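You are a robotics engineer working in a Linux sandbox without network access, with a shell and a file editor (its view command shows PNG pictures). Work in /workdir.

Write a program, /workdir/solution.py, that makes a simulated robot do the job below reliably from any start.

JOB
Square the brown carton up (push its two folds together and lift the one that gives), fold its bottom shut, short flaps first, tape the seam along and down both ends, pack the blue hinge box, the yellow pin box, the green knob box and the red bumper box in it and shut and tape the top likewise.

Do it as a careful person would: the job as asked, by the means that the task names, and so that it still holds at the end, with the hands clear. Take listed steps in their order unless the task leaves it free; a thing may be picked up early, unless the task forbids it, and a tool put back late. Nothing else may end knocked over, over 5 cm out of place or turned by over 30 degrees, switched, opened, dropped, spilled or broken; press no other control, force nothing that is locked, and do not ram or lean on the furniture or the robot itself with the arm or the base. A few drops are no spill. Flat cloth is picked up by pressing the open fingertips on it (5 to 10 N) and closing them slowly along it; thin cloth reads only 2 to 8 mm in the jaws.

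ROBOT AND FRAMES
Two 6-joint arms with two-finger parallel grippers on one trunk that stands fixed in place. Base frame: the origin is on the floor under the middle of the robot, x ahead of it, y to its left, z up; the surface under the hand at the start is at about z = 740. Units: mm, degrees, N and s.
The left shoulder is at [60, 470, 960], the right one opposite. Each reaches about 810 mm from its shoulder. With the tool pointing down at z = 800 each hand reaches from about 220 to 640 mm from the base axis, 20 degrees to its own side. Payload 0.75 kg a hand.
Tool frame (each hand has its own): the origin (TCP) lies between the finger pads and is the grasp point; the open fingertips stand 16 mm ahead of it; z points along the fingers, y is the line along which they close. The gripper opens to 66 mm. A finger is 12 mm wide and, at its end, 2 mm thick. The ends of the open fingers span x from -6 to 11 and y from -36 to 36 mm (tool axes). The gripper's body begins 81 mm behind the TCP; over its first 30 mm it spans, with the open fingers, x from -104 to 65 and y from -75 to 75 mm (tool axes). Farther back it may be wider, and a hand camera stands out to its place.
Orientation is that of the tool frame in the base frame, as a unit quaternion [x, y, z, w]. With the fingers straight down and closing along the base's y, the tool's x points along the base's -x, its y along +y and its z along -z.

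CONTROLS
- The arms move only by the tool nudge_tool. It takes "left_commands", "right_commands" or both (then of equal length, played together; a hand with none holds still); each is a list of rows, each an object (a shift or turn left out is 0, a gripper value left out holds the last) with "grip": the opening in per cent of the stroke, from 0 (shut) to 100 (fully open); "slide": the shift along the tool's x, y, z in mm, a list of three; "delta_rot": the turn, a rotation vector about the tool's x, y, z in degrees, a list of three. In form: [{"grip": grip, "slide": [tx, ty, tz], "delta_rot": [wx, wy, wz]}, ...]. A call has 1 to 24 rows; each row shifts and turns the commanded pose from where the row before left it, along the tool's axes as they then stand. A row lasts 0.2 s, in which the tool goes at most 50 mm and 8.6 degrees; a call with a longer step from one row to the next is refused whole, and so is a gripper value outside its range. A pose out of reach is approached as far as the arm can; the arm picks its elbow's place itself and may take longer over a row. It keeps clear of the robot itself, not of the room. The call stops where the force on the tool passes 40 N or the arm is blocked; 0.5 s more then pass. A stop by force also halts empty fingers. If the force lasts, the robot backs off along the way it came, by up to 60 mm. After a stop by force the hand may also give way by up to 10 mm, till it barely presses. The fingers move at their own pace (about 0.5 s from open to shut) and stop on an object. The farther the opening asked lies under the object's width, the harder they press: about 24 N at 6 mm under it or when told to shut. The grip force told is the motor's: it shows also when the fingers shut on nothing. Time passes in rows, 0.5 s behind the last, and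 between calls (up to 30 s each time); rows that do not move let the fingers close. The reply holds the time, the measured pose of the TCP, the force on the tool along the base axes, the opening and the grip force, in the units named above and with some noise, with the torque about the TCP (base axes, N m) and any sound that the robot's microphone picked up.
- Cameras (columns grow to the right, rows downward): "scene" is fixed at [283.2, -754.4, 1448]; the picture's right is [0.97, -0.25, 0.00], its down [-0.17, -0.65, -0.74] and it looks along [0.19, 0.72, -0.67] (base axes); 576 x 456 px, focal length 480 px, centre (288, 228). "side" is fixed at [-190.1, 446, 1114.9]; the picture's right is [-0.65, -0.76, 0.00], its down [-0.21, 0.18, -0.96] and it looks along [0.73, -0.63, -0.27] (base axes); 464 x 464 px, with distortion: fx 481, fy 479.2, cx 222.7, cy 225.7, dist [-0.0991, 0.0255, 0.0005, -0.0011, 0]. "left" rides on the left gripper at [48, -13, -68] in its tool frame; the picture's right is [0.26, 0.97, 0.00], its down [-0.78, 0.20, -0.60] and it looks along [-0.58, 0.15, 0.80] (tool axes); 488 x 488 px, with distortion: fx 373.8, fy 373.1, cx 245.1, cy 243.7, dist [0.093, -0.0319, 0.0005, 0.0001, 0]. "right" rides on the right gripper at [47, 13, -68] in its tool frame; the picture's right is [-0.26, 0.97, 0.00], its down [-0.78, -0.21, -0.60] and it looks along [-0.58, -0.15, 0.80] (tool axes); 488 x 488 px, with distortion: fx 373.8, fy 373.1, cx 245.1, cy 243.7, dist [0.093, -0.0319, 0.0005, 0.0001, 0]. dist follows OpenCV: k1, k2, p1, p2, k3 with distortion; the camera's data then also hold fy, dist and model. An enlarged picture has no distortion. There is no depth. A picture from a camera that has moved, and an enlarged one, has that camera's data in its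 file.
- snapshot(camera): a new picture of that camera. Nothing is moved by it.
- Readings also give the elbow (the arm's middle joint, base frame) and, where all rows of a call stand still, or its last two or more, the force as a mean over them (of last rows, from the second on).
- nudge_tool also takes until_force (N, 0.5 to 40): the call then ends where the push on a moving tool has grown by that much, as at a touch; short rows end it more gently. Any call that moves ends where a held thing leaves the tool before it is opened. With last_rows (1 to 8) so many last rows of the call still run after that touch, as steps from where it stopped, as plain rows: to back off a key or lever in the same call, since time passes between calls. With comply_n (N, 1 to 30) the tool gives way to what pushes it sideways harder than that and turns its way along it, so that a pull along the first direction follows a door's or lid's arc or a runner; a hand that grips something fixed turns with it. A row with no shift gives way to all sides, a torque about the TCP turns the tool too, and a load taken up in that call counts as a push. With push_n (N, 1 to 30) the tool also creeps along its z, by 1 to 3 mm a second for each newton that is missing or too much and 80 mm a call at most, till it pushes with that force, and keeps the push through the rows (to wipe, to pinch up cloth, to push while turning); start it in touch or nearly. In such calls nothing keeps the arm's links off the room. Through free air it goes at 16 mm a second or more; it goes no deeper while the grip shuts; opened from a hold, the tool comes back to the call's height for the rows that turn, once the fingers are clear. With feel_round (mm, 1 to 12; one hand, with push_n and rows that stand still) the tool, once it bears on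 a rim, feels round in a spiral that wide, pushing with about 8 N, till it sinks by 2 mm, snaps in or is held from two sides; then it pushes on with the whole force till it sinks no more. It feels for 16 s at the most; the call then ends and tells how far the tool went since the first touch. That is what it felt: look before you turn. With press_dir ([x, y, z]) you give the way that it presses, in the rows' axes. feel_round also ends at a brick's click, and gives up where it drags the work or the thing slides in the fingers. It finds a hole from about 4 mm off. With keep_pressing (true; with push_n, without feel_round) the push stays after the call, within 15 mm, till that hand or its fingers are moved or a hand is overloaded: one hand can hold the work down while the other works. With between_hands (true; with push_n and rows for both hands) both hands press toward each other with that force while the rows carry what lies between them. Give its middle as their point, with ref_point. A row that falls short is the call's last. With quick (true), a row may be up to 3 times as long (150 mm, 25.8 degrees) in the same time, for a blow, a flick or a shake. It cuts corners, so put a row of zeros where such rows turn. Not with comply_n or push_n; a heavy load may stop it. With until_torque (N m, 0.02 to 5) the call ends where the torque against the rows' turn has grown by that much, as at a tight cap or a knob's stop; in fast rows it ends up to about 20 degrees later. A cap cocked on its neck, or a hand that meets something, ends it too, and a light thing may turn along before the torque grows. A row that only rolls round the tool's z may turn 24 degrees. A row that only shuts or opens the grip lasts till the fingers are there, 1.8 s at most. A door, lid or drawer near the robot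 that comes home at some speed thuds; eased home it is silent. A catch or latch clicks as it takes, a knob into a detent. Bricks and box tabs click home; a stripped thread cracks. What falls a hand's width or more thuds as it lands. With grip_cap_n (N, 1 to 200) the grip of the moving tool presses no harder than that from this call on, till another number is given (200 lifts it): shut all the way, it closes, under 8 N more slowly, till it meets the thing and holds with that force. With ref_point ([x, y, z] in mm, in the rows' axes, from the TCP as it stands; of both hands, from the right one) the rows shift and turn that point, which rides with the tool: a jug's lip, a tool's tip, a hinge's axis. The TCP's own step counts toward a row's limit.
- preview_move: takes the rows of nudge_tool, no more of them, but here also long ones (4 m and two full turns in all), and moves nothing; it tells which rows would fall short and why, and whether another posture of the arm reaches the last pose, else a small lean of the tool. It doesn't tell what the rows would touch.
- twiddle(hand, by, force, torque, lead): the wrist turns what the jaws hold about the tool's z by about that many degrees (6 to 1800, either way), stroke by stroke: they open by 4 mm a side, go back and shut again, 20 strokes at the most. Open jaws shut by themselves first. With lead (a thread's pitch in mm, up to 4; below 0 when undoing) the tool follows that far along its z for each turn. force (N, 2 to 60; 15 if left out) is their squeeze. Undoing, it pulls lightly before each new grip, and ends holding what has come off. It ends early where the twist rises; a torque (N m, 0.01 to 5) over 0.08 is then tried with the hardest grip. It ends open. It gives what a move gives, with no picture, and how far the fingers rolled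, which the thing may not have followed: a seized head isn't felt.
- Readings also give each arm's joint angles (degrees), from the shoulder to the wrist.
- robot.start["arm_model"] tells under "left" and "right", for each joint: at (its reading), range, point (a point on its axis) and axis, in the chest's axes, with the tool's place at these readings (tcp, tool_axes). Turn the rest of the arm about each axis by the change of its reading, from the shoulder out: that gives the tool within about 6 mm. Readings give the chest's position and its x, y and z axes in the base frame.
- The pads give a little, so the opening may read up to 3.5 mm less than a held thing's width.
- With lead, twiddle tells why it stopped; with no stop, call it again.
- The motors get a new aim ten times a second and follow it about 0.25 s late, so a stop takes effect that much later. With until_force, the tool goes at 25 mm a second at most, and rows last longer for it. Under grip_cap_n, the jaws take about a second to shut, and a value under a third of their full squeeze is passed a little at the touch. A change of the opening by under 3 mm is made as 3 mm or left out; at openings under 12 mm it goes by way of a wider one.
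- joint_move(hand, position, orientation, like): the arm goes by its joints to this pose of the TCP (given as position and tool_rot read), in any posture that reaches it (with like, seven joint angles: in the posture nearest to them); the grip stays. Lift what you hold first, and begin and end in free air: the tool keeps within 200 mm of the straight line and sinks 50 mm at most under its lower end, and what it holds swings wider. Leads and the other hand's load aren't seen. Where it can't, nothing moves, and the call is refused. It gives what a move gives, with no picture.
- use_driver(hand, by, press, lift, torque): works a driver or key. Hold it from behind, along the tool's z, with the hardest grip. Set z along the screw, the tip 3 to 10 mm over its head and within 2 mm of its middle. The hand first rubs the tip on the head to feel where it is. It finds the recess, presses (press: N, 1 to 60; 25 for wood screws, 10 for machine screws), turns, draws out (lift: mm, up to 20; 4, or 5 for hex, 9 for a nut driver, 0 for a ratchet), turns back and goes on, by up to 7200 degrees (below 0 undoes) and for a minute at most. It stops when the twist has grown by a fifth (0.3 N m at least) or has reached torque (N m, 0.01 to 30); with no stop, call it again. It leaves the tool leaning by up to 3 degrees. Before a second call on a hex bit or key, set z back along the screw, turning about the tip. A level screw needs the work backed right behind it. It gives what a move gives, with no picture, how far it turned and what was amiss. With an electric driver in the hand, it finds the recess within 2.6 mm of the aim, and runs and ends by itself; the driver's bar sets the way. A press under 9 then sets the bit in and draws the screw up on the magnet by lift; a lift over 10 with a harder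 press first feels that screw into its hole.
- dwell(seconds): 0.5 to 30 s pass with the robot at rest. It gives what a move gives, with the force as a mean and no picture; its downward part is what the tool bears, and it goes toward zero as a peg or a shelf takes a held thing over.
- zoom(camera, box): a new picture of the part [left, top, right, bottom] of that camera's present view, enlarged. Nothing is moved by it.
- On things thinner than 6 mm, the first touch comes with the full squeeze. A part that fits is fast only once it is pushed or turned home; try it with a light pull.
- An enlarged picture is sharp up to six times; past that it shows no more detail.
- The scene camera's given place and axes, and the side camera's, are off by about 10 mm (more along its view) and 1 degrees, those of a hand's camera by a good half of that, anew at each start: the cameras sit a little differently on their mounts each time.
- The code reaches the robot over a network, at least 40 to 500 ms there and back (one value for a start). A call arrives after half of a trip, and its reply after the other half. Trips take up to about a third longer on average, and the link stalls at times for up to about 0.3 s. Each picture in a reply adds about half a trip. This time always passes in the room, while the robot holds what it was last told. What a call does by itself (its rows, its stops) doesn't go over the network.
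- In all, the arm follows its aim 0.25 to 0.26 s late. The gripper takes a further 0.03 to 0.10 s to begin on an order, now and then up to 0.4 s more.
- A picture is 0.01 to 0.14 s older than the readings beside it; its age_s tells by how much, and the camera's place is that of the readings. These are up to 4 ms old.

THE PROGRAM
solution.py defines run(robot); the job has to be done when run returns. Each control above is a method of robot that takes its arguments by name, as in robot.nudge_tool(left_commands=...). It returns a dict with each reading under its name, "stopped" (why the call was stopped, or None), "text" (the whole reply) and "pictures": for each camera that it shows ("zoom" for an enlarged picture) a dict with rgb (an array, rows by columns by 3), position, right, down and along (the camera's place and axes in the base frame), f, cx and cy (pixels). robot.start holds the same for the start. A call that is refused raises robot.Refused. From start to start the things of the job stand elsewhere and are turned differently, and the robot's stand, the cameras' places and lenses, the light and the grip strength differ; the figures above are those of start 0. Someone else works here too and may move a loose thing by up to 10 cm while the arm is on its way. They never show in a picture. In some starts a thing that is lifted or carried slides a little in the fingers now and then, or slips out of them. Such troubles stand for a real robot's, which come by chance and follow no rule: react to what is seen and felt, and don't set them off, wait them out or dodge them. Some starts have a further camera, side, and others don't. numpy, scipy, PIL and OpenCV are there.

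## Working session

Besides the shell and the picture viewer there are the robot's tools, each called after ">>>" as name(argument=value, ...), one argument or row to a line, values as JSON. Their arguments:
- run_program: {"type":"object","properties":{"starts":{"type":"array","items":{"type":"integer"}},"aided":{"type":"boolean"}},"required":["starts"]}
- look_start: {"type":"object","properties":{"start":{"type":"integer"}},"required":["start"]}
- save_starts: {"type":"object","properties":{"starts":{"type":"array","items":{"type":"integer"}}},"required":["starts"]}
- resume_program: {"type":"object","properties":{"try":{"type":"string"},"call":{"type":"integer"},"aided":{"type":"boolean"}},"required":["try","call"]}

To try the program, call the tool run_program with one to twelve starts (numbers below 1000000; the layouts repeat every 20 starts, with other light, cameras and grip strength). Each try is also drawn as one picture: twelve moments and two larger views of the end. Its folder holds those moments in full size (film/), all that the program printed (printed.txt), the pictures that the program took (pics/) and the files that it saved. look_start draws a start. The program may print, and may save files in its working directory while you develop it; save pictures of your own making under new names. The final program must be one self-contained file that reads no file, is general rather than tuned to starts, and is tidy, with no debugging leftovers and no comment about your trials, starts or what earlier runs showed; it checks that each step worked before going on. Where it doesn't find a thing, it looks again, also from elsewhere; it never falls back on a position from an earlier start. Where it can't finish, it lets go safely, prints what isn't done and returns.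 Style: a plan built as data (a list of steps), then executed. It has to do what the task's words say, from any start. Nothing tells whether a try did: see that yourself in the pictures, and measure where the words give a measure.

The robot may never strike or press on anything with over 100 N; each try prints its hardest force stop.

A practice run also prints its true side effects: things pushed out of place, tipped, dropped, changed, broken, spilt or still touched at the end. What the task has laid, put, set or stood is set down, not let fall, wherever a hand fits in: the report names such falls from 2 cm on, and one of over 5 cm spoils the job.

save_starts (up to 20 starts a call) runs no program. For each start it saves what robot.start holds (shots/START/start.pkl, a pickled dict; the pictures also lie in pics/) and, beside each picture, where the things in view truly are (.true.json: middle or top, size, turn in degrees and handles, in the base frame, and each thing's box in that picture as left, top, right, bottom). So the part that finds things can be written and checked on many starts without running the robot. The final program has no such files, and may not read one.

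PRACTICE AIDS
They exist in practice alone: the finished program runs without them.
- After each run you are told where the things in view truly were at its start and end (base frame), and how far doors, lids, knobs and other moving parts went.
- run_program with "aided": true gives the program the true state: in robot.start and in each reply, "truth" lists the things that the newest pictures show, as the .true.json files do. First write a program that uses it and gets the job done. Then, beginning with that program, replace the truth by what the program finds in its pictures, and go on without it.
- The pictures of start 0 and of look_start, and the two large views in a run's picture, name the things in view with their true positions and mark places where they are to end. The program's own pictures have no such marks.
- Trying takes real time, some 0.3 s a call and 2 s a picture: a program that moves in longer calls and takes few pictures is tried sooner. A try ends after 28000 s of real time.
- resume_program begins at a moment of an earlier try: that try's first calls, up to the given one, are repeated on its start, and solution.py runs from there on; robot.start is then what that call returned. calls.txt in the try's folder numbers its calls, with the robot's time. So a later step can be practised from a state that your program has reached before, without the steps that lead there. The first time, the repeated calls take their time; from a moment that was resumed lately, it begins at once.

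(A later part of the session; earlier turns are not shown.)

```bash
cd /workdir && cat src/00_head.py src/10_arm.py
```

```text
"""Erect a flat carton, tape its bottom, pack four boxes and tape its top.

Lengths are in mm and angles in degrees, in the robot's base frame.
"""
import cv2
import numpy as np
from scipy.ndimage import map_coordinates
from scipy.optimize import least_squares
from scipy.spatial.distance import cdist
from scipy.spatial.transform import Rotation

HANDS = ("left", "right")
X, Y, Z = np.eye(3)


class Failed(Exception):
    """A step did not work out."""


# ---------------------------------------------------------------- geometry

def vec(*v):
    return np.array(v, float)


def norm(v):
    return float(np.linalg.norm(v))


def unit(v):
    v = np.asarray(v, float)
    return v / np.linalg.norm(v, axis=-1, keepdims=True)


def sin(a):
    return np.sin(np.radians(a))


def cos(a):
    return np.cos(np.radians(a))


def atan2(y, x):
    return np.degrees(np.arctan2(y, x))


def wrap(a, period=360.0):
    return (a + period / 2) % period - period / 2


def rx(a):
    c, s = cos(a), sin(a)
    return np.array([[1, 0, 0], [0, c, -s], [0, s, c]])


def ry(a):
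    c, s = cos(a), sin(a)
    return np.array([[c, 0, s], [0, 1, 0], [-s, 0, c]])


def rz(a):
    c, s = cos(a), sin(a)
    return np.array([[c, -s, 0], [s, c, 0], [0, 0, 1]])


def turn(rotvec):
    return cv2.Rodrigues(np.radians(np.asarray(rotvec, float)))[0]


def turn_of(matrix):
    return np.degrees(Rotation.from_matrix(matrix).as_rotvec())


def axes(z, y=None, x=None):
    """Axes with this z, and y (or x) as near as can be to the one given."""
    z = unit(z)
    x = unit(np.cross(y, z) if x is None else x - z * (z @ x))
    return np.column_stack([x, np.cross(z, x), z])


class Pose:
    """A rigid frame; `pose @ other` chains frames, `pose(points)` maps points.

    As a goal for a hand it may also carry the force (N) that the hand is to exert there.
    """
    force = np.zeros(3)

    def __init__(self, p=(0, 0, 0), R=None):
        self.p = np.array(p, float)
        self.R = np.eye(3) if R is None else np.array(R, float)

    def __matmul__(self, other):
        return Pose(self(other.p), self.R @ other.R)

    def __call__(self, points):
        return np.asarray(points, float) @ self.R.T + self.p

    def __add__(self, shift):
        return Pose(self.p + shift, self.R)

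    def __sub__(self, shift):
        return Pose(self.p - shift, self.R)

    def inv(self):
        return Pose(-self.R.T @ self.p, self.R.T)

    def pushing(self, force):
        pose = Pose(self.p, self.R)
        pose.force = np.asarray(force, float)
        return pose

    def back(self, distance):
        return self + -distance * self.R[:, 2]

    def turned(self, rotvec, about):
        R = turn(rotvec)
        return Pose(about + R @ (self.p - about), R @ self.R)

    def toward(self, other, share):
        return Pose(self.p + share * (other.p - self.p),
                    self.R @ turn(share * turn_of(self.R.T @ other.R))
                    ).pushing(self.force + share * (other.force - self.force))

    def gap(self, other):
        return norm(other.p - self.p), norm(turn_of(self.R.T @ other.R))

    @property
    def yaw(self):
        return atan2(self.R[1, 0], self.R[0, 0])


def small_pose(six):
    return Pose(six[:3], turn(six[3:6]))


# ---------------------------------------------------------------- the robot

class Arm:
    """Kinematics of one arm, with the corrections that calibration finds.

    Joint angles are kept in the right arm's sense; the left arm mirrors them.
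    """
    UPPER = vec(59.55, 0, 300)
    FORE, HAND = 300.0, 199.7
    LOW = vec(-175, -104, 2, -175, -105, -175)
    HIGH = vec(175, 70, 178, 175, 126, 175)
    STIFFNESS = vec(1350, 4500, 3800, 800, 1600, 250)   # N mm for each degree
    BODY = np.array([(0, -48, -89, 34), (0, 0, -89, 34), (0, 48, -89, 34), (46, -14, -80, 25), (46, 14, -80, 25),
                     (-74, 0, -140, 36), (0, 0, -130, 45), (0, 0, -170, 38)])   # balls: x, y, z, radius
    FRICTION = vec(0.26, 0.6, 0.43, 0.17, 0.13, 0.32)   # degrees that a joint stops short

    def __init__(self, name, start):
        self.name = name
        self.side = 1 if name == "left" else -1
        self.mirror = vec(-1, 1, 1, -1, 1, -1) if name == "left" else np.ones(6)
        self.shoulder = vec(*start["arm_model"][name]["point"][1]) + np.round(start["chest position"])
        self.zero = np.zeros(6)
        self.mount = Pose()
        self.given_camera = self.read_pose(start).inv() @ picture_pose(start["pictures"][name])

    def read_pose(self, reply):
        return Pose(reply[self.name + "_position"],
                    Rotation.from_quat(reply[self.name + "_tool_rot"]).as_matrix())

    def read_joints(self, reply):
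        coarse = np.delete(reply[self.name + "_joint angles"], 2) * self.mirror
        fine = self.joints(self.read_pose(reply), coarse)
        return coarse if fine is None or np.abs(fine - coarse).max() > 1 else fine

    def links(self, q):
        """Elbow, wrist and tool pose at these joint angles."""
        upper = rz(q[0]) @ ry(q[1])
        fore = upper @ ry(q[2])
        elbow = self.shoulder + upper @ self.UPPER
        wrist = elbow + self.FORE * fore[:, 2]
        R = fore @ rz(q[3]) @ ry(q[4]) @ rz(q[5])
        return elbow, wrist, Pose(wrist + self.HAND * R[:, 2], R)

    def tool(self, q):
        return self.links(q)[2]

    def balls(self, postures, width, held):
        """Centres (for each posture) and radii of balls that fill the arm, its hand and what it holds."""
        q = np.atleast_2d(postures)
        upper = Rotation.from_euler("ZY", q[:, :2], degrees=True)
        fore = Rotation.from_euler("ZY", np.c_[q[:, 0], q[:, 1] + q[:, 2]], degrees=True)
        R = (fore * Rotation.from_euler("ZYZ", q[:, 3:], degrees=True)).as_matrix()
        elbow = self.shoulder + upper.apply(self.UPPER)
        wrist = elbow + fore.apply(self.FORE * Z)
        fingers = [(3, s * (width / 2 + 1 + 0.22 * d), 16 - d, 5 + 0.3 * d) for s in (1, -1) for d in (5, 22, 45, 70)]
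        own = np.vstack([fingers, self.BODY, *held])
        hand = wrist[:, None] + np.einsum("nij,mj->nmi", R, own[:, :3] + self.HAND * Z)
        forearm = np.linspace(wrist, elbow, 7, axis=1)
        return np.concatenate([hand, forearm], 1), np.r_[own[:, 3], [36] * 7]

    def give(self, q, force, at=None):
        """How far the soft joints have to be aimed past q to exert a force, at the TCP or at a point."""
        elbow, wrist, tool = self.links(q)
        across = rz(q[0]) @ Y
        fore = rz(q[0]) @ ry(q[1] + q[2])
        shafts = [Z, across, across, fore[:, 2], fore @ rz(q[3]) @ Y, tool.R[:, 2]]
        levers = (tool.p if at is None else at) - np.array([self.shoulder] * 2 + [elbow] + [wrist] * 3)
        return (np.cross(shafts, levers) @ force) / self.STIFFNESS

    def sag(self, q):
        """How far the joints have to be aimed past q to carry the arm itself."""
        elbow, _, tool = self.links(q)
        return self.give(q, 12 * Z, elbow) * (0, 1, 0, 0, 0, 0) + self.give(q, 6.2 * Z, tool.back(120).p)

    def joints(self, pose, near=None):
        """Joint angles that give this tool pose, or None if it is too far."""
        w = pose.p - self.HAND * pose.R[:, 2] - self.shoulder
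        r, d, a = np.hypot(w[0], w[1]), norm(w), norm(self.UPPER)
        c = (a * a + d * d - self.FORE ** 2) / (2 * a * d)
        if abs(c) > 1:
            return None
        upper = atan2(r, w[2]) - np.degrees(np.arccos(c))
        fore = atan2(r - a * sin(upper), w[2] - a * cos(upper)) % 360
        waist, lift = atan2(w[1], w[0]), upper - atan2(self.UPPER[0], self.UPPER[2])
        M = (rz(waist) @ ry(fore)).T @ pose.R
        bend = np.degrees(np.arccos(np.clip(M[2, 2], -1, 1)))
        both = [vec(waist, lift, fore - lift, atan2(s * M[1, 2], s * M[0, 2]), s * bend,
                    atan2(s * M[2, 1], -s * M[2, 0])) for s in (1, -1)]
        if near is None:
            return both[0]
        return near + min((wrap(q - near) for q in both), key=lambda dq: np.abs(dq).sum())

    def posture(self, poses, near):
        """Joint angles for the first of these poses from which the arm can go through them all."""
        first = self.joints(poses[0])
        if first is None:
            raise Failed(f"the {self.name} hand cannot reach {poses[0].p.round()}")
        options = []
        for start in (wrap(first), wrap(first * (1, 1, 1, 1, -1, 1) + (0, 0, 0, 180, 0, 180))):
            q, room = start, self.margin(start)
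            for a, b in zip(poses, poses[1:]):
                for share in np.linspace(0, 1, 2 + int(a.gap(b)[1] / 8 + a.gap(b)[0] / 50))[1:]:
                    q = self.joints(a.toward(b, share), q)
                    room = min(room, self.margin(q))
            options.append((min(room, 8) - np.abs(start - near).sum() / 200, start))
        return max(options, key=lambda option: option[0])[1]

    def margin(self, q):
        """Degrees left to the nearest joint limit, for true joint angles."""
        if q is None:
            return -99.0
        return min((q - self.zero - self.LOW).min(), (self.HIGH - q + self.zero).min())

    @property
    def camera(self):
        """The hand camera's true pose in the tool frame."""
        return self.mount @ self.given_camera


def picture_pose(picture):
    R = np.column_stack([picture["right"], picture["down"], picture["along"]])
    return Pose(picture["position"], Rotation.from_matrix(R).as_matrix())


class View:
    """A picture together with the pose and the lens of its camera."""

    def __init__(self, picture, camera):
        self.camera = camera
        self.rgb = picture["rgb"]
        self.given = self.pose = picture_pose(picture)
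        self.focal = vec(picture["f"], picture.get("fy", picture["f"]))
        self.centre = vec(picture["cx"], picture["cy"])
        self.dist = np.array(picture.get("dist", np.zeros(5)), float)
        self.joints = self.width = None

    def pixels(self, points, pose=None):
        """Where points show; those behind or far beside the camera land far outside."""
        local = (pose or self.pose).inv()(points)
        xy = local[..., :2] / np.maximum(local[..., 2:], 1e-3)
        r2 = np.minimum((xy ** 2).sum(-1, keepdims=True), 1.5)
        xy = xy * (1 + self.dist[0] * r2 + self.dist[1] * r2 ** 2)
        return np.clip(xy * self.focal + self.centre - 0.5, -1e4, 1e4)

    def local_rays(self, pixels):
        xy = seen = (np.asarray(pixels, float) + 0.5 - self.centre) / self.focal
        for _ in range(6):
            r2 = (xy ** 2).sum(-1, keepdims=True)
            xy = seen / (1 + self.dist[0] * r2 + self.dist[1] * r2 ** 2)
        return unit(np.concatenate([xy, np.ones_like(xy[..., :1])], -1))

    def on_level(self, pixels, z):
        """The points at height z that show at these pixels."""
        rays = self.local_rays(pixels) @ self.pose.R.T
        return self.pose.p + rays * (z - self.pose.p[2]) / np.minimum(rays[..., 2:], -1e-3)

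    def inside(self, pixels, border=3):
        size = vec(*self.rgb.shape[1::-1])
        return ((pixels >= border) & (pixels <= size - 1 - border)).all(-1)


class Rig:
    """Moves the two arms in true (calibrated) coordinates and takes their pictures.

    The joints are soft, so each command is aimed off by what friction, sag and
    the wanted force will take away.
    """
    STROKE = 66.0

    def __init__(self, robot):
        self.robot = robot
        self.reply = robot.start
        self.arms = {h: Arm(h, robot.start) for h in HANDS}
        self.sent, self.aim, self.push, self.trend, self.trim, self.load = {}, {}, {}, {}, {}, {}
        self.held = {hand: [] for hand in HANDS}   # balls in the tool frame
        self.blocks = {}                           # what to keep clear of: name -> (pose, half sizes)
        for hand in HANDS:
            self.load[hand] = (0.0, np.zeros(3))
            self.take_over(hand)

    def take_over(self, hand):
        """The robot has dropped its command and holds the measured pose."""
        self.sent[hand] = self.arms[hand].read_pose(self.reply)
        self.aim[hand] = self.arms[hand].read_joints(self.reply)
        self.push[hand], self.trend[hand], self.trim[hand] = np.zeros(3), np.zeros(6), np.zeros(6)

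    def joints(self, hand):
        return self.arms[hand].read_joints(self.reply) + self.arms[hand].zero

    def pose(self, hand):
        return self.arms[hand].tool(self.joints(hand))

    def aimed(self, hand):
        return self.arms[hand].tool(self.aim[hand] + self.arms[hand].zero).pushing(self.push[hand])

    def width(self, hand):
        return self.reply[hand + "_gripper_width"]

    def call(self, control, **arguments):
        self.reply = getattr(self.robot, control)(**arguments)
        return self.reply

    def wait(self, seconds=0.5):
        self.call("dwell", seconds=seconds)

    def grip(self, hand, width, **options):
        """Set the opening in mm; returns the opening that the fingers came to."""
        rows = [{"grip": float(np.clip(100 * width / self.STROKE, 0, 100))}]
        self.call("nudge_tool", **{hand + "_commands": rows}, **options)
        if self.reply["stopped"]:
            self.take_over(hand)
        return self.width(hand)

    def command(self, hand, q, force):
        """The pose to send so that the arm comes to these true joint angles."""
        arm, (weight, middle) = self.arms[hand], self.load[hand]
        read = q - arm.zero
        self.trend[hand] = np.clip(self.trend[hand] + (read - self.aim[hand]) / 0.2, -1, 1)
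        self.aim[hand], self.push[hand] = read, force
        return arm.tool(read + arm.FRICTION * self.trend[hand] + self.trim[hand] + arm.sag(q)
                        + arm.give(q, force) + arm.give(q, weight * Z, arm.tool(q)(middle)))

    def play(self, tracks, **options):
        """Run equally long lists of (true joint angles, force); True if not stopped."""
        rows = {h: [] for h in tracks}
        for points in zip(*tracks.values()):
            goals = {h: self.command(h, *point) for h, point in zip(tracks, points)}
            count = max(1, int(np.ceil(max(np.divide(self.sent[h].gap(goals[h]), (48, 8.3)).max() for h in goals))))
            for hand, goal in goals.items():
                for left in range(count, 0, -1):
                    pose = self.sent[hand].toward(goal, 1 / left)
                    step, self.sent[hand] = self.sent[hand].inv() @ pose, pose
                    rows[hand].append({"slide": step.p.tolist(), "delta_rot": turn_of(step.R).tolist()})
        for first in range(0, len(rows[hand]), 24):
            self.call("nudge_tool", **{h + "_commands": r[first:first + 24] for h, r in rows.items()}, **options)
            if self.reply["stopped"]:
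                for hand in tracks:
                    self.take_over(hand)
                return False
        return True

    def tracks(self, paths, step=35.0, swing=7.0):
        """Joint angles and forces along straight lines through equally many poses for each hand."""
        here = {h: self.aimed(h) for h in paths}
        tracks = {h: [(self.aim[h] + self.arms[h].zero, None)] for h in paths}
        for goals in zip(*paths.values()):
            gaps = np.array([(*here[h].gap(goal), norm(goal.force - here[h].force)) for h, goal in zip(paths, goals)])
            count = max(1, int(np.ceil((gaps / (step, swing, step)).max())))
            for hand, goal in zip(paths, goals):
                for i in range(1, count + 1):
                    pose = here[hand].toward(goal, i / count)
                    q = self.arms[hand].joints(pose, tracks[hand][-1][0])
                    if self.arms[hand].margin(q) < 1.5:
                        raise Failed(f"the {hand} hand cannot reach {goal.p.round()}")
                    tracks[hand].append((q, pose.force))
                here[hand] = goal
        return {h: track[1:] for h, track in tracks.items()}

    def move_both(self, paths, step=35.0, swing=7.0, **options):
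        return self.play(self.tracks(paths, step, swing), **options)

    def move(self, hand, *poses, **options):
        return self.move_both({hand: poses}, **options)

    def swing(self, goals, step=38.0):
        """Go to these true joint angles (a set for each hand), straight in joint space."""
        starts = {h: self.aim[h] + self.arms[h].zero for h in goals}
        count = 1
        for hand, goal in goals.items():
            self.trim[hand] = np.zeros(6)
            poses = [self.arms[hand].tool(q) for q in np.linspace(starts[hand], goal, 13)]
            gaps = np.array([a.gap(b) for a, b in zip(poses, poses[1:])])
            count = max(count, int(np.ceil(12 * (gaps / (step, step / 5)).max())))
        return self.play({h: [(q, np.zeros(3)) for q in np.linspace(starts[h], goal, count + 1)[1:]]
                          for h, goal in goals.items()})

    def clearance(self, hand, postures, but=()):
        """For each posture, how near the arm comes to a block or to the other arm."""
        other = HANDS[1 - HANDS.index(hand)]
        centres, radii = self.arms[hand].balls(postures, self.width(hand), self.held[hand])
        theirs, sizes = self.arms[other].balls(self.joints(other), self.width(other), self.held[other])
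        gaps = [(cdist(centres.reshape(-1, 3), theirs[0]) - sizes).min(1).reshape(len(centres), -1)]
        for name, (pose, half) in self.blocks.items():
            if name not in but:
                beyond = np.abs(pose.inv()(centres)) - half
                gaps.append(np.linalg.norm(np.maximum(beyond, 0), axis=-1) + np.minimum(beyond.max(-1), 0))
        return (np.min(gaps, 0) - radii).min(1)

    def route(self, hand, goal, room=30.0):
        """Postures to swing through so that the arm gets to the goal clear of everything."""
        arm, weights = self.arms[hand], vec(7, 7, 5, 2.5, 3.5, 1.5)
        ends = np.array([self.aim[hand] + arm.zero, goal])
        near = self.clearance(hand, ends) - 2

        def length(*postures):
            return np.linalg.norm(np.diff(postures, axis=0) * weights, axis=1).sum()

        def free(a, b):
            postures = np.linspace(a, b, 2 + int(length(a, b) / 15))
            away = np.linalg.norm((postures[:, None] - ends) * weights, axis=-1)
            return (self.clearance(hand, postures) >= np.minimum(room, (near + 0.12 * away).min(1))).all()

        if free(*ends):
            return [goal]
        random, reached, routes = np.random.default_rng(0), ([], []), []
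        for i in range(900):
            middle = ends[0] + random.uniform() * (ends[1] - ends[0])
            via = np.clip(middle + random.normal(size=6) * (50 + i / 3) / weights,
                          arm.LOW + arm.zero + 5, arm.HIGH + arm.zero - 5)
            linked = [free(end, via) for end in ends]
            if all(linked):
                routes.append([via, goal])
            elif any(linked):
                side = linked.index(True)
                reached[side].append(via)
                for other in sorted(reached[1 - side], key=lambda q: length(q, via))[:2]:
                    if free(via, other):
                        routes.append([other, via, goal] if side else [via, other, goal])
            if len(routes) >= 12:
                break
        if not routes:
            raise Failed(f"the {hand} arm finds no free way")
        return min(routes, key=lambda vias: length(ends[0], *vias))

    def travel(self, hand, *poses, step=38.0):
        """Go through free air to the first of these poses, in a posture that suits them all."""
        self.go(hand, self.arms[hand].posture(poses, self.joints(hand)), step)

    def go(self, hand, goal, step=38.0):
        for _ in range(3):
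            if all(self.swing({hand: q}, step) for q in self.route(hand, goal)):
                if np.abs(self.joints(hand) - goal).max() > 30:
                    self.jump(hand, goal)
                return
        raise Failed(f"the {hand} arm is held up on its way")

    def jump(self, hand, q):
        """Let the robot find its own way to these true joint angles; the command is then known exactly."""
        arm = self.arms[hand]
        pose = arm.tool(q - arm.zero)
        self.call("joint_move", hand=hand, position=pose.p.tolist(),
                  orientation=Rotation.from_matrix(pose.R).as_quat().tolist(),
                  like=np.insert((q - arm.zero) * arm.mirror, 2, 0).tolist())
        self.take_over(hand)
        if not self.reply["stopped"]:
            self.sent[hand], self.aim[hand] = pose, q - arm.zero

    def settle(self, hands, within=1.0, tries=4):
        """In free air, aim off by what the joints still fall short."""
        for _ in range(tries):
            off = [h for h in hands if max(self.pose(h).gap(self.aimed(h))) > within]
            if not off:
                return
            for hand in off:
                miss = self.aim[hand] - self.arms[hand].read_joints(self.reply)
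                self.trim[hand] = self.trim[hand] + 0.8 * miss
                self.trend[hand] = np.clip(self.trend[hand] + miss / 0.4, -1, 1)
            self.move_both({h: [self.aimed(h)] for h in off})

    def look(self, hand):
        view = View(self.robot.snapshot(camera=hand)["pictures"][hand], hand)
        arm = self.arms[hand]
        view.joints, view.width = arm.read_joints(self.reply), self.width(hand)
        view.pose = self.true_camera(view, arm.zero, arm.mount)
        return view

    def true_camera(self, view, zero, mount):
        arm = self.arms[view.camera]
        return arm.tool(view.joints + zero) @ mount @ arm.tool(view.joints).inv() @ view.given
```

```bash
cd /workdir && cat src/20_calib.py src/30_things.py dev/devtools.py dev/dry.py dev/mk.sh
```

```text
# ---------------------------------------------------------------- calibration

# Postures that show the bench from many sides, in an order that is free to swing through.
SURVEY = {
    "left": [(-80, 38, 34, 60, 118, 49), (-39, 40, 30, -30, 71, -100), (-72, 8, 95, 34, 43, -144),
             (-80, -21, 134, 50, 73, -8), (1, 34, 70, -52, 100, 43), (1, -8, 125, -64, 71, 17)],
    "right": [(-9, -6, 95, 59, 81, 73), (-20, 8, 106, 42, 90, -64), (71, -19, 136, -56, 80, -8),
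              (65, 40, 59, -58, 103, -53), (53, 48, 30, -18, 109, 76), (62, -9, 105, -29, 33, 148)],
}
PARKED = {"left": vec(-15, -25, 115, 0, 85, -15), "right": vec(15, -25, 115, 0, 85, 15)}

# Outline of an open finger as its hand camera sees it, in the tool frame: (from, to, samples).
FINGER_OUTLINE = [((-18.0, 37.4, -27.7), (-3.4, 33.3, 11.8), 14),
                  ((0.8, 32.8, 16.4), (5.8, 32.8, 16.4), 5),
                  ((8.8, 35.9, 13.5), (15.1, 49.9, -18.2), 14)]


def sample(image, pixels):
    return map_coordinates(image, [pixels[..., 1], pixels[..., 0]], order=1, mode="nearest")


def fit_mount(arm, views):
    """How the camera sits on the hand, from where its open fingers show."""
    view = views[0]
    brightest = np.sort([v.rgb[..., 0] for v in views], axis=0)[-2:].mean(0)
    image = np.log(cv2.GaussianBlur(brightest, (0, 0), 0.8) + 25)
    flips = [vec(1, s, 1) for s in (1, -1)]
    points = np.vstack([np.linspace(a, b, n) * f for f in flips for a, b, n in FINGER_OUTLINE])
    along = np.vstack([[unit(np.subtract(b, a)) * f * f[1]] * n for f in flips for a, b, n in FINGER_OUTLINE])
    six = np.zeros(6)

    def shown(six, points):
        return view.pixels(points, small_pose(six) @ arm.given_camera)

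    for reach in (70, 45, 25, 12, 6, 3):
        here = shown(six, points)
        outward = unit(shown(six, points + 0.1 * along) - here)[:, ::-1] * (1, -1)
        offsets = np.arange(-reach, reach + 0.1, 0.25)
        profile = sample(image, here[:, None] + offsets[:, None] * outward[:, None])
        rise = np.exp(profile[:, 6:]) - np.exp(profile[:, :-6]) if reach < 4 else profile[:, 6:] - profile[:, :-6]
        edge = here + offsets[3:-3][rise.argmax(1), None] * outward
        good = view.inside(edge) & (rise.max(1) > 0.15)
        six = least_squares(
            lambda s: np.r_[((shown(s, points) - edge) * outward).sum(1)[good] / max(0.5, reach / 8),
                            s / (6, 6, 6, 0.7, 0.7, 0.7)], six, loss="soft_l1").x
    return six


def match_views(views):
    """Pairs of rays (view, ray, view, ray) that show the same spot."""
    sift = cv2.SIFT_create(1500, contrastThreshold=0.015)
    found = []
    for view in views:
        keys, marks = sift.detectAndCompute(cv2.cvtColor(view.rgb, cv2.COLOR_RGB2GRAY), None)
        found.append((view.local_rays([np.subtract(k.pt, 0.25) for k in keys]),
                      np.sqrt(marks / marks.sum(1, keepdims=True))))
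    pairs = []
    for i, (rays_i, marks_i) in enumerate(found):
        for j, (rays_j, marks_j) in enumerate(found[:i]):
            alike = marks_i @ marks_j.T
            best = np.argpartition(-alike, 1, axis=1)[:, :2]
            unlike = 1 - np.take_along_axis(alike, best, 1)
            good = (unlike[:, 0] < 0.58 * unlike[:, 1]) & (alike.argmax(0)[best[:, 0]] == np.arange(len(best)))
            a, b = rays_i[good], rays_j[best[good, 0]]
            moved = np.linalg.norm(a - b, axis=1) > 0.02
            a, b = a[moved], b[moved]
            if len(a) < 12:
                continue
            _, fits = cv2.findEssentialMat(a[:, :2] / a[:, 2:], b[:, :2] / b[:, 2:], np.eye(3),
                                           cv2.RANSAC, 0.999, 1 / 374)
            if fits is not None and fits.sum() >= 10:
                pairs += [(i, p, j, q) for p, q, ok in zip(a, b, fits[:, 0]) if ok]
    return pairs


def fit_joint_zeros(rig, views):
    """Find the joints' zeros and the cameras' mounts that make all views agree.

    Returns for each hand how many matched spots bear the result out.
    """
    pairs = match_views(views)
    if not pairs:
        return dict.fromkeys(HANDS, 0)
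    first, rays_a, second, rays_b = (np.array(column) for column in zip(*pairs))
    count = len(views)
    prior = np.concatenate([np.r_[np.zeros(6), fit_mount(rig.arms[h], [v for v in views if v.camera == h])]
                            for h in HANDS] + [np.zeros(6 * count)])
    spread = np.r_[[1, 1, 1, 3, 3, 5, 0.8, 0.8, 0.8, 0.3, 0.3, 0.3] * 2, [0.5, 0.5, 0.5, 0.1, 0.1, 0.1] * count]
    state = prior.copy()

    def camera(i, state):
        own = state[12 * HANDS.index(views[i].camera):][:12]
        pose, slack = rig.true_camera(views[i], own[:6], small_pose(own[6:])), state[24 + 6 * i:][:6]
        return Pose(pose.p + slack[:3], turn(slack[3:]) @ pose.R)

    for scale in (30, 20, 10, 10, 5, 3, 2, 1, 1, 0.7, 0.5, 0.5):
        poses = [camera(i, state) for i in range(count)]
        chain = np.zeros((count, 6, len(state)))
        for i, pose in enumerate(poses):
            chain[i, :, 24 + 6 * i:30 + 6 * i] = np.eye(6)
            for k in 12 * HANDS.index(views[i].camera) + np.arange(12):
                other = camera(i, state + 0.01 * (np.arange(len(state)) == k))
                chain[i, :, k] = np.r_[other.p - pose.p, turn_of(other.R @ pose.R.T)] / 0.01
        places, turns = np.array([p.p for p in poses]), np.array([p.R for p in poses])
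        a, b = np.einsum("nij,nj->ni", turns[first], rays_a), np.einsum("nij,nj->ni", turns[second], rays_b)
        base, normal = places[second] - places[first], np.cross(a, b)
        by_a, by_b = np.cross(a, np.cross(b, base)), np.cross(b, np.cross(base, a))
        pixel = np.sqrt((by_a ** 2 + by_b ** 2).sum(1)) / views[0].focal[0]
        miss = (base * normal).sum(1) / pixel
        across = normal - unit(base) * (normal * unit(base)).sum(1, keepdims=True)
        slope = (np.einsum("ni,nik->nk", np.c_[-across, np.radians(by_a)], chain[first])
                 + np.einsum("ni,nik->nk", np.c_[across, np.radians(by_b)], chain[second]))
        weight = 1 / (1 + (miss / scale) ** 2) / scale
        slope *= (weight / pixel)[:, None]
        state -= np.linalg.solve(slope.T @ slope + np.diag(spread ** -2),
                                 slope.T @ (miss * weight) + (state - prior) / spread ** 2)
    for k, hand in enumerate(HANDS):
        rig.arms[hand].zero = state[12 * k:12 * k + 6]
        rig.arms[hand].mount = small_pose(state[12 * k + 6:12 * k + 12])
    for i, view in enumerate(views):
        view.pose = camera(i, state)
    owners = np.array([v.camera for v in views])[np.r_[first, second]][np.tile(np.abs(miss) < 1, 2)]
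    return {h: int((owners == h).sum()) for h in HANDS}


def survey(rig):
    views = []
    for hand in HANDS:
        rig.swing(PARKED)
        for posture in SURVEY[hand]:
            rig.swing({hand: vec(*posture)})
            rig.wait()
            views.append(rig.look(hand))
    rig.swing(PARKED)
    return views


# ---------------------------------------------------------------- the things of the job

TABLE = 740.0

# The carton's frame lies in the middle of its walls: x toward the left (short) wall,
# y toward the back (long) wall, z toward its top. Lengths run between the creases.
LENGTH, WIDTH, BOARD = 240.0, 170.0, 3.5
LONG_CREASE, SHORT_CREASE, FLAP = 50.6, 47.0, 85.5

# ---- development helpers
import os,pickle,hashlib,time
from PIL import Image
np.set_printoptions(precision=1,suppress=True,linewidth=200)
def start_key(robot):
    m=robot.start['pictures']['scene']['position'] if 'scene' in robot.start.get('pictures',{}) else None
    return None if m is None else '_'.join(str(int(round(v))) for v in m)
def save_view(v,name):
    Image.fromarray(v.rgb).save(name+'.png'); pickle.dump(v.__dict__|{'given':(v.given.p,v.given.R),'pose':(v.pose.p,v.pose.R)},open(name+'.pkl','wb'))
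def load_view(f):
    d=pickle.load(open(f,'rb')); v=View.__new__(View); v.__dict__.update(d); v.given=Pose(*d['given']); v.pose=Pose(*d['pose']); return v
class Counting:
    def __init__(s,robot,n=0): s._r=robot; s.n=n; s.start=robot.start; s.Refused=robot.Refused; s.truth=robot.start.get('truth')
    def __getattr__(s,name):
        f=getattr(s._r,name)
        def g(**kw):
            s.n+=1; r=f(**kw)
            if r.get('truth'): s.truth=r['truth']
            if r.get('stopped'): print(f'   #{s.n} stopped:',r['stopped'])
            for k in r:
                if 'sound' in k or 'heard' in k: print(f'   #{s.n}',k,r[k])
            return r
        return g
def start_no(): return os.getcwd().split('start')[-1].split('_')[0]
def dev_rig(robot):
    rig=Rig(Counting(robot)); f=f'/workdir/cal/{start_no()}.pk'
    for h in HANDS: rig.jump(h,PARKED[h])
    if os.path.exists(f):
        for h,(z,p,R) in pickle.load(open(f,'rb')).items(): rig.arms[h].zero=z; rig.arms[h].mount=Pose(p,R)
    else:
        views=survey(rig); print(fit_joint_zeros(rig,views)); os.makedirs('/workdir/cal',exist_ok=True)
        for i,v in enumerate(views): save_view(v,f'/workdir/cal/{start_no()}_{i:02d}')
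        pickle.dump({h:(a.zero,a.mount.p,a.mount.R) for h,a in rig.arms.items()},open(f,'wb'))
    return rig
class _P(pickle.Pickler):
    def persistent_id(s,o):
        if isinstance(o,type) and globals().get(o.__name__) is o and o.__name__ not in('Rotation',): return 'c:'+o.__name__
        if isinstance(o,Counting): return 'robot'
def checkpoint(obj,name):
    rig=obj if isinstance(obj,Rig) else obj.rig
    rig.wait()
    with open(name+'.ck','wb') as f: pickle.dump(rig.robot.n,f); _P(f).dump(obj)
    print('CHECKPOINT',name,rig.robot.n)
def restore(robot,path):
    with open('/workdir/runs/'+path+'.ck','rb') as f:
        c=Counting(robot,pickle.load(f))
        class U(pickle.Unpickler):
            def persistent_load(s,i): return c if i=='robot' else globals()[i[2:]]
        o=U(f).load(); rig=o if isinstance(o,Rig) else o.rig
        if not hasattr(rig,'held'): rig.held={h:[] for h in HANDS}; rig.blocks={}
        return o
def things(rig): return {t['name'].replace('brown carton ','').replace('brown ',''):t for t in rig.robot.truth or []}
def tell(rig,tag='',hands=HANDS,more=()):
    T=things(rig); s=f'#{rig.robot.n} {tag}'
    for h in hands: s+=f" {h[0].upper()}{rig.pose(h).p.round().astype(int).tolist()} e{(rig.pose(h).p-rig.aimed(h).p).round().astype(int).tolist()} f{np.round(force(rig,h)).astype(int).tolist()} w{rig.width(h):.0f}"
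    for n in('carton',)+tuple(more):
        if n in T: t=T[n]; s+=f" | {n} {[int(v) for v in t['centre']]} y{t.get('yaw')} t{t.get('tilt')}"
    s+=' '+' '.join(f"{''.join(w[0] for w in n.split()[:2])}{t['now']:.0f}" for n,t in sorted(T.items()) if 'now' in t and n not in('back wall','left wall') and (abs(t['now'])>1))
    print(s.replace(', ',','))
    log(rig,tag)
LOG=[]
def log(rig,tag=''):
    LOG.append(dict(tag=tag,aim={h:rig.arms[h].joints(rig.sent[h],rig.aim[h]) for h in HANDS},nom=dict(rig.aim),trend=dict(rig.trend),q={h:rig.arms[h].read_joints(rig.reply) for h in HANDS},reply={k:v for k,v in rig.reply.items() if k not in('pictures','text')}))
    pickle.dump(LOG,open('log.pk','wb'))
def shot(rig,cam,name,at=None,size=250):
    if cam in HANDS and at is None: v=rig.look(cam); save_view(v,name); return v
    if at is None: p=rig.robot.snapshot(camera=cam)['pictures'][cam]
    else:
        v=rig.look(cam) if cam in HANDS else View(pickle.load(open(f'/workdir/shots/{int(start_no())%20}/start.pkl','rb'))['pictures'][cam],cam)
        u=v.pixels(vec(*at)); r=size*v.focal[0]/norm(vec(*at)-v.pose.p)
        H,W=v.rgb.shape[:2]
        p=rig.robot.zoom(camera=cam,box=[int(max(0,u[0]-r)),int(max(0,u[1]-r)),int(min(W,u[0]+r)),int(min(H,u[1]+r))])['pictures']['zoom']
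    v=View(p,cam); save_view(v,name); return v
def tip(p,R): return Pose(vec(*p)-R@vec(3,0,16),R)
def chisel(p,heading,pitch,width=66):
    d=unit(heading); z=d*cos(pitch)-Z*sin(pitch); R=axes(z,x=-X)
    s=np.sign(R[2,1]); 
    return Pose(vec(*p)-R@vec(3,-s*(width/2+1),16),R)
def lowtip(rig,h,width=66):
    P=rig.pose(h); s=np.sign(P.R[2,1]); return P(vec(3,-s*(width/2+1),16))
def gun_in_hand(rig,h='right'):
    t=things(rig)['red tape gun']; P=rig.pose(h).inv(); c=P(t['centre']); hd=P(t['handles'][0]); d=c-hd
    print('    gun in hand: centre',c,'handle',hd,'phi %.1f'%atan2(-d[0],d[2]),'world',t['centre'],t['yaw'],t['tilt'],t['foot_top_z'])
    return c,hd
def true_hold(rig,h='right'):
    t=things(rig)['red tape gun']; P=rig.pose(h).inv(); c=P(t['centre']); hd=P(t['handles'][0]); d=c-hd
    u=unit(d*[1,0,1]); v=Y*np.sign(d[1]); R=np.column_stack([u,v,np.cross(u,v)])
    R=R@rz(np.sign(d[1])*0+ (atan2(abs(d[1]),norm(d*[1,0,1]))-atan2(17,93.4)))
    return Pose(c,R)
ROLLER=vec(143.5,-46.5,0)
def gun_pose(p,t,lean):
    t=unit(t); u=-Z*cos(lean)-t*sin(lean); v=-t*cos(lean)+Z*sin(lean); R=np.column_stack([u,v,np.cross(u,v)])
    return Pose(vec(*p)-R@ROLLER,R)
def roller(rig,h='right'): return (rig.pose(h)@true_hold(rig,h))(ROLLER)
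def true_carton(rig,refresh=False):
    if refresh: rig.robot.snapshot(camera='scene'); rig.wait()
    T=things(rig); th=90.
    for n in('left wall','right wall'):
        if n in T: th=T[n]['now']
    if 'back wall' in T: th=180-T['back wall']['now']
    d=vec(-cos(th),sin(th),0); n=vec(sin(th),cos(th),0)
    W={'front':-85*d-Y*1.75,'back':85*d+Y*1.75,'left':120*X+1.75*n,'right':-120*X-1.75*n}
    A=[];B=[]
    for k,w in W.items():
        t=T.get('carton' if k=='front' else k+' wall')
        if t: A.append(w);B.append(t['centre'])
        for e,s in(('top',1),('bottom',-1)):
            t=T.get(f'{k} {e} flap')
            if t: A.append(w+Z*s*(50.6 if k in('front','back') else 47));B.append(t['pivot'])
    A=np.array(A);B=np.array(B); R=Rotation.align_vectors(B-B.mean(0),A-A.mean(0))[0].as_matrix()
    K=Pose(B.mean(0)-R@A.mean(0),R); return K,th
def say_carton(rig,tag=''):
    K,th=true_carton(rig); print('   ',tag,'K',K.p,'yaw %.1f'%K.yaw,'Z',K.R[:,2]*100,'th',th)
def upright(K):
    x=K.R[:,0]*np.sign(K.R[1,0]); return Pose(K.p,axes(Z,x=x))
def span(lo,hi): return Pose((vec(*lo)+hi)/2),(vec(*hi)-lo)/2
def furnish(rig,U=None,half=(126,91,136)):
    rig.blocks.update(table=span((255,-900,0),(1100,400,740)),platform=span((-400,-330,0),(185,330,840)),leaflet=span((610,-480,740),(900,20,1010)),
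      gun=span((300,-650,740),(640,-470,800)),boxes=span((350,10,740),(530,240,792)))
    if U is not None: rig.blocks['carton']=(U,vec(*half))
def force_from(arm,aim,q,trend):
    J=np.column_stack([arm.give(q+arm.zero,e) for e in np.eye(3)]); d=aim-q-arm.sag(q+arm.zero)-arm.FRICTION*trend
    w=1/(arm.FRICTION+0.1); return np.linalg.lstsq(J*w[:,None],d*w,rcond=None)[0]
def force(rig,h): a=rig.arms[h]; return force_from(a,a.joints(rig.sent[h],rig.aim[h]),a.read_joints(rig.reply),rig.trend[h])
"""dry run: python3 dev/dry.py dev/eN.py  (kinematics only; truth frozen at the checkpoint)"""
import sys,os
exec(open('/workdir/dev/off.py').read())
exec(compile(open(sys.argv[1]).read(),sys.argv[1],'exec'))
os.makedirs('/workdir/tmp/dry_start17',exist_ok=True); os.chdir('/workdir/tmp/dry_start17')
class Dry:
    Refused=ValueError
    def __init__(s): s.start={}; s.rig=None; s.low={h:99 for h in HANDS}
    def any(s,**kw):
        r=dict(s.rig.reply); r['stopped']=None
        for h in HANDS:
            a=s.rig.arms[h]; P=a.tool(s.rig.aim[h]); r[h+'_position']=P.p; r[h+'_tool_rot']=Rotation.from_matrix(P.R).as_quat()
            r[h+'_joint angles']=np.insert(s.rig.aim[h]*a.mirror,2,0)
            for row in kw.get(h+'_commands',[]):
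                if 'grip' in row: r[h+'_gripper_width']=max(row['grip']*0.66,0)
        return r
    def __getattr__(s,n): return s.any
dry=Dry(); _restore=restore
def restore(robot,path):
    o=_restore(robot,path); rig=o if isinstance(o,Rig) else o.rig; dry.rig=rig; rig.robot.truth=rig.reply.get('truth'); return o
def shot(*a,**k): pass
def checkpoint(*a): pass
_cmd=Rig.command; CL={h:99 for h in HANDS}
def _c(s,h,q,f):
    dry.low[h]=min(dry.low[h],s.arms[h].margin(q)); CL[h]=min(CL[h],s.clearance(h,q,but=('carton',))[0]); return _cmd(s,h,q,f)
Rig.command=_c
def tell(rig,tag='',*a,**k):
    print(tag,*[f'{h[0]}{rig.joints(h).round().astype(int).tolist()} m{dry.low[h]:.0f} c{CL[h]:.0f}'.replace(', ',',') for h in HANDS if dry.low[h]<99]); CL.update({h:99 for h in HANDS}); dry.low={h:99 for h in HANDS}
def say_carton(*a): pass
run(dry)
#!/bin/bash
cd /workdir; cat src/[0-8]*.py dev/devtools.py "$@" > solution.py
```

```bash
cd /workdir && cat dev/e17.py dev/flaps.py dev/gun.py; echo ------; sed -n '/^def run/,$p' dev/e21.py; echo -----; sed -n '/^def run/,$p' dev/e23.py
```

```text
def square(rig,C0):
    U=C0.R[:,1]
    def frame(th): return C0-U*np.interp(th,(25,70),(0,100))
    A=lambda th,C:C(vec(0,-120-170*cos(th),3.5+170*sin(th)))
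    R=lambda th,C:chisel(A(th,C),U,70)
    Ls=[];Rs=[]
    for th in(2,2.1,4,7,10,15,20,25,32,40,48,55,62,70,80,90,97):
        C=frame(th); F=np.interp(th,(2,2.1,10,25,50),(4,18,18,10,7)); f=F*unit(C(vec(0,120,3.5))-A(th,C))-Z*np.interp(th,(70,90),(0,3))
        Ls.append(chisel(C(vec(0,121,1.5)),-U,np.interp(th,(40,70),(66,42)),2).pushing(-(f@U)*U-2*Z)); Rs.append(R(th,C).pushing(f))
    rig.move_both({'left':Ls,'right':Rs},step=6); tell(rig)
    L=rig.aimed('left')
    rig.move('right',R(97,C).pushing(-8*Z+2*U))
    rig.move('left',L+U*10,L+U*40+Z*60,L+U*150+Z*150)
    rig.move('right',*[R(th,C).pushing(-np.interp(th,(97,125),(8,5))*Z+np.interp(th,(97,125),(2,0))*U) for th in np.linspace(97,134,9)],step=10); tell(rig)
    rig.wait(4); tell(rig)
    rig.move('right',*[R(th,C).pushing(-np.interp(th,(88,135),(0,5))*Z) for th in np.linspace(134,88,10)],R(88,C)+Z*10-U*30,R(88,C)+Z*60-U*100,step=10); tell(rig)
def clamp(K,side,at,pitch,gap,force,camera):
    camera=camera*side
    inward=-side*X; R=axes(inward*cos(pitch)+camera*Z*sin(pitch),x=camera*Z)
    return (K@tip(side*X*(123.5+gap)+at,R)).pushing(K.R@inward*force)
def run(robot):
    rig=restore(robot,'019_start17/a')
    square(rig,Pose((383,-160,740),rz(-1)))
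    K,th=true_carton(rig,True); say_carton(rig)
    S={'left':1,'right':-1}; at=vec(0,22,0)
    rig.grip('left',66)
    goal=Pose((385,-170,740+136),np.column_stack([Y,X,-Z]))
    path=[K+Z*40]+[Pose((K+Z*85).toward(goal+Z*35,a).p,K.toward(goal,a).R) for a in(0.2,0.5,0.8,1)]+[goal+Z*8]
    q={h:rig.arms[h].posture([clamp(K,s,at,0,40,0,1)+Z*120]+[clamp(k,s,at,0,0,6,1) for k in [K]+path],rig.joints(h)) for h,s in S.items()}; print(q,[rig.joints(h) for h in HANDS])
    rig.move('left',rig.aimed('left')+Z*120)
    rig.swing(q)
    rig.move_both({h:[clamp(K,s,at,0,25,0,1)] for h,s in S.items()})
    rig.move_both({h:[clamp(K,s,at,0,0,0,1),clamp(K,s,at,0,0,6,1)] for h,s in S.items()},step=6); tell(rig); say_carton(rig)
    rig.move_both({h:[clamp(k,s,at,0,0,6,1) for k in path] for h,s in S.items()},step=15,swing=5); tell(rig); say_carton(rig)
    rig.move_both({h:[clamp(goal-Z*1,s,at,0,0,6,1),clamp(goal,s,at,0,0,0,1),clamp(goal,s,at,0,30,0,1)] for h,s in S.items()},step=4); tell(rig); say_carton(rig)
    print([rig.joints(h) for h in HANDS])
    shot(rig,'scene','s1',(400,-200,880),300)
    checkpoint(rig,'a')
def fingertip(p,z,x,finger=0,width=66):
    R=axes(z,x=x); return Pose(p-R@vec(3,finger*(width/2+1),16),R)
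def on_flap(out,phi,r,gap=0):
    n=out*cos(phi)+Z*sin(phi); long=abs(out[1])>0.5
    return out*(86.7 if long else 121.7)+Z*(50.6 if long else 47)+r*(Z*cos(phi)-out*sin(phi))+(2+gap)*n,n
def down(heading,pitch): return unit(heading)*cos(pitch)-Z*sin(pitch)
def short_push(U,s,phi,F=0,gap=0):
    p,n=on_flap(s*X,phi,np.interp(phi,(0,90),(65,55)),gap)
    return (U@fingertip(p,down(-s*X,np.interp(phi,(0,135),(40,64))),Z)).pushing(-F*U.R@n)
def near_push(U,phi,F=0,gap=0):
    p,n=on_flap(Y,phi,66,gap)
    return (U@fingertip(p+X*45,down(-X-0.6*Y,np.interp(phi,(0,90),(35,42))),-Z)).pushing(-F*U.R@n)
def wedge(U,z): return U@fingertip(vec(0,-35,47+z),down(Y,83),Y)
def far_push(U,phi,F=0,gap=0):
    p,n=on_flap(-Y,phi,np.interp(phi,(0,90),(66,53)),gap)
    return (U@fingertip(p-X*30,down(X,55),Z,1)).pushing(-F*U.R@n)
def hold(U,x,z=0,F=0,pitch=45): return (U@fingertip(vec(x,0,52.5+z),down(-X,pitch),Z)).pushing(-F*Z)
NORMAL=vec(0,0,90,0,60,0)
def vee(U,gap=0,F=(0,0,0)):
    line=unit(vec(0,-1,1)); z=unit(vec(0.75,-0.55,-0.55)); z=unit(z-line*(z@line))
    R=axes(z,y=line); mid=vec(0,88.5-23.5,52.4-23.5)+gap*unit(vec(0,1,1))
    return (U@Pose(mid-R@vec(3,0,16),R)).pushing(U.R@vec(*F))
def far_push(U,phi,F=0,gap=0):
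    p,n=on_flap(-Y,phi,np.interp(phi,(30,90),(64,53)),gap)
    return (U@fingertip(p+X*55,down(-X,np.interp(phi,(0,90),(27,40))),Z,-1)).pushing(-F*U.R@n)
GUN_COM=vec(30,0,0)
def gun_hold(phi,u=-42): return Pose((u,-15,0),axes(vec(cos(phi),0,-sin(phi)),x=-Z))
def raised(G,H,i,yaw=0,back=1.0):
    P=G.turned(G.R[:,1]*i,G(vec(153,0,-29))); d=(G(H.p)-P(H.p))*(1,1,0)*back
    P=P+d; return P.turned(Z*yaw,P(H.p))
def true_hold(rig,h='right'):
    t=things(rig)['red tape gun']; P=rig.pose(h).inv(); c=P(t['centre']); hd=P(t['handles'][0]); d=c-hd
    u=unit(d*[1,0,1]); v=Y*np.sign(d[1]); R=np.column_stack([u,v,np.cross(u,v)])
    return Pose(c,R)
def say_gun(rig):
    t=things(rig).get('red tape gun')
    if t:
        g=true_hold(rig).inv(); print('     hold',g.p,'phi %.1f'%atan2(-g.R[2,2],g.R[0,2]),'roller',roller(rig),[ (k,v) for k,v in t.items() if k not in('name','centre','size','yaw','tilt','foot_top_z','handles','box')])
------
def run(robot):
    rig=restore(robot,'027_start17/a'); S={'left':1,'right':-1}
    U=upright(true_carton(rig)[0])
    furnish(rig,U)
    for h in HANDS: rig.grip(h,0)
    P={h:[short_push(U,s,0,0,30)]+[short_push(U,s,f,4*min(1,f/50)) for f in np.linspace(0,124,14)] for h,s in S.items()}
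    for h in HANDS: rig.travel(h,*P[h])
    rig.move_both(P,step=8); rig.wait(4); tell(rig)
    rig.move_both({h:[short_push(U,s,f) for f in (105,85,60)]+[short_push(U,s,60).back(90)] for h,s in S.items()},step=12); tell(rig); say_carton(rig)
    U=upright(true_carton(rig)[0])
    rig.grip('right',66)
    N=[near_push(U,0,0,25)]+[near_push(U,f,5*min(1,f/50)) for f in np.linspace(0,90,13)]
    rig.travel('left',*N); rig.travel('right',wedge(U,130),wedge(U,-16)); tell(rig)
    rig.move('right',wedge(U,35)); rig.move('right',wedge(U,5),step=6); tell(rig)
    rig.move('right',wedge(U,-16).pushing(-4*Z),step=5); tell(rig); say_carton(rig)
    rig.move('left',*N[1:8],step=6); tell(rig); say_carton(rig)
    shot(rig,'scene','s1',(400,-170,950),250)
    rig.move('right',wedge(U,20),wedge(U,130),step=15); tell(rig)
    rig.move('left',*N[8:],near_push(U,90,9),step=6); tell(rig); say_carton(rig)
    U=upright(true_carton(rig)[0])
    F=[far_push(U,0,0,15)+Z*50,far_push(U,0,0,15)]+[far_push(U,f,5*min(1,f/50)) for f in np.linspace(0,90,13)]
    rig.travel('right',*F)
    rig.move('right',*F[1:],far_push(U,90,12),step=7); tell(rig); say_carton(rig)
    shot(rig,'scene','s2',(400,-170,950),250)
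    U=upright(true_carton(rig)[0])
    rig.move('left',rig.aimed('left')+Z*30,rig.aimed('left')+Z*50+Y*70); rig.grip('left',66)
    furnish(rig,U-Z*42,(126,91,95)); rig.travel('left',hold(U,100,40),hold(U,90))
    rig.move('left',hold(U,90,15)); rig.move('left',hold(U,90),hold(U,90,0,14),step=6); tell(rig)
    rig.move('right',rig.aimed('right')+Z*20,rig.aimed('right').back(100)+Z*40); tell(rig); say_carton(rig)
    checkpoint(rig,'a')
-----
def run(robot):
    rig=restore(robot,'035_start17/w')
    U=upright(true_carton(rig)[0])
    N=[near_push(U,f,7*min(1,f/12)) for f in np.linspace(0,90,13)]
    rig.move('left',*N,near_push(U,90,10),step=6); tell(rig); say_carton(rig)
    rig.move('right',wedge(U,20),wedge(U,130),step=15); tell(rig)
    U=upright(true_carton(rig)[0])
    furnish(rig,U-Z*42,(126,91,95)); rig.blocks['flap']=(U+U.R@vec(0,-87,90),vec(120,3,46))
    rig.travel('right',vee(U,45),vee(U)); rig.move('right',vee(U,5),vee(U),vee(U,0,(0,-2,-11)),step=8); tell(rig); say_carton(rig)
    rig.move('left',rig.aimed('left')+Z*30+Y*20); rig.grip('left',66)
    F=[far_push(U,0,0,12)+Y*95+Z*20,far_push(U,0,0,12)]+[far_push(U,f,7*min(1,f/12)) for f in np.linspace(0,90,13)]+[far_push(U,90,14)]
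    V=[vee(U,0,(0,-2-0.8*max(0,f.force@U.R[:,1]),-11)) for f in F]
    rig.travel('left',*F); tell(rig); print(U.inv()(F[-1](vec(3,0,16))))
    rig.move_both({'left':F[1:7],'right':V[1:7]},step=7); tell(rig)
    rig.move_both({'left':F[7:],'right':V[7:]},step=7); tell(rig); say_carton(rig)
    shot(rig,'side','s1',(400,-170,950),200)
    rig.move('right',vee(U),vee(U,60),step=10); tell(rig); say_carton(rig)
    checkpoint(rig,'a')
```

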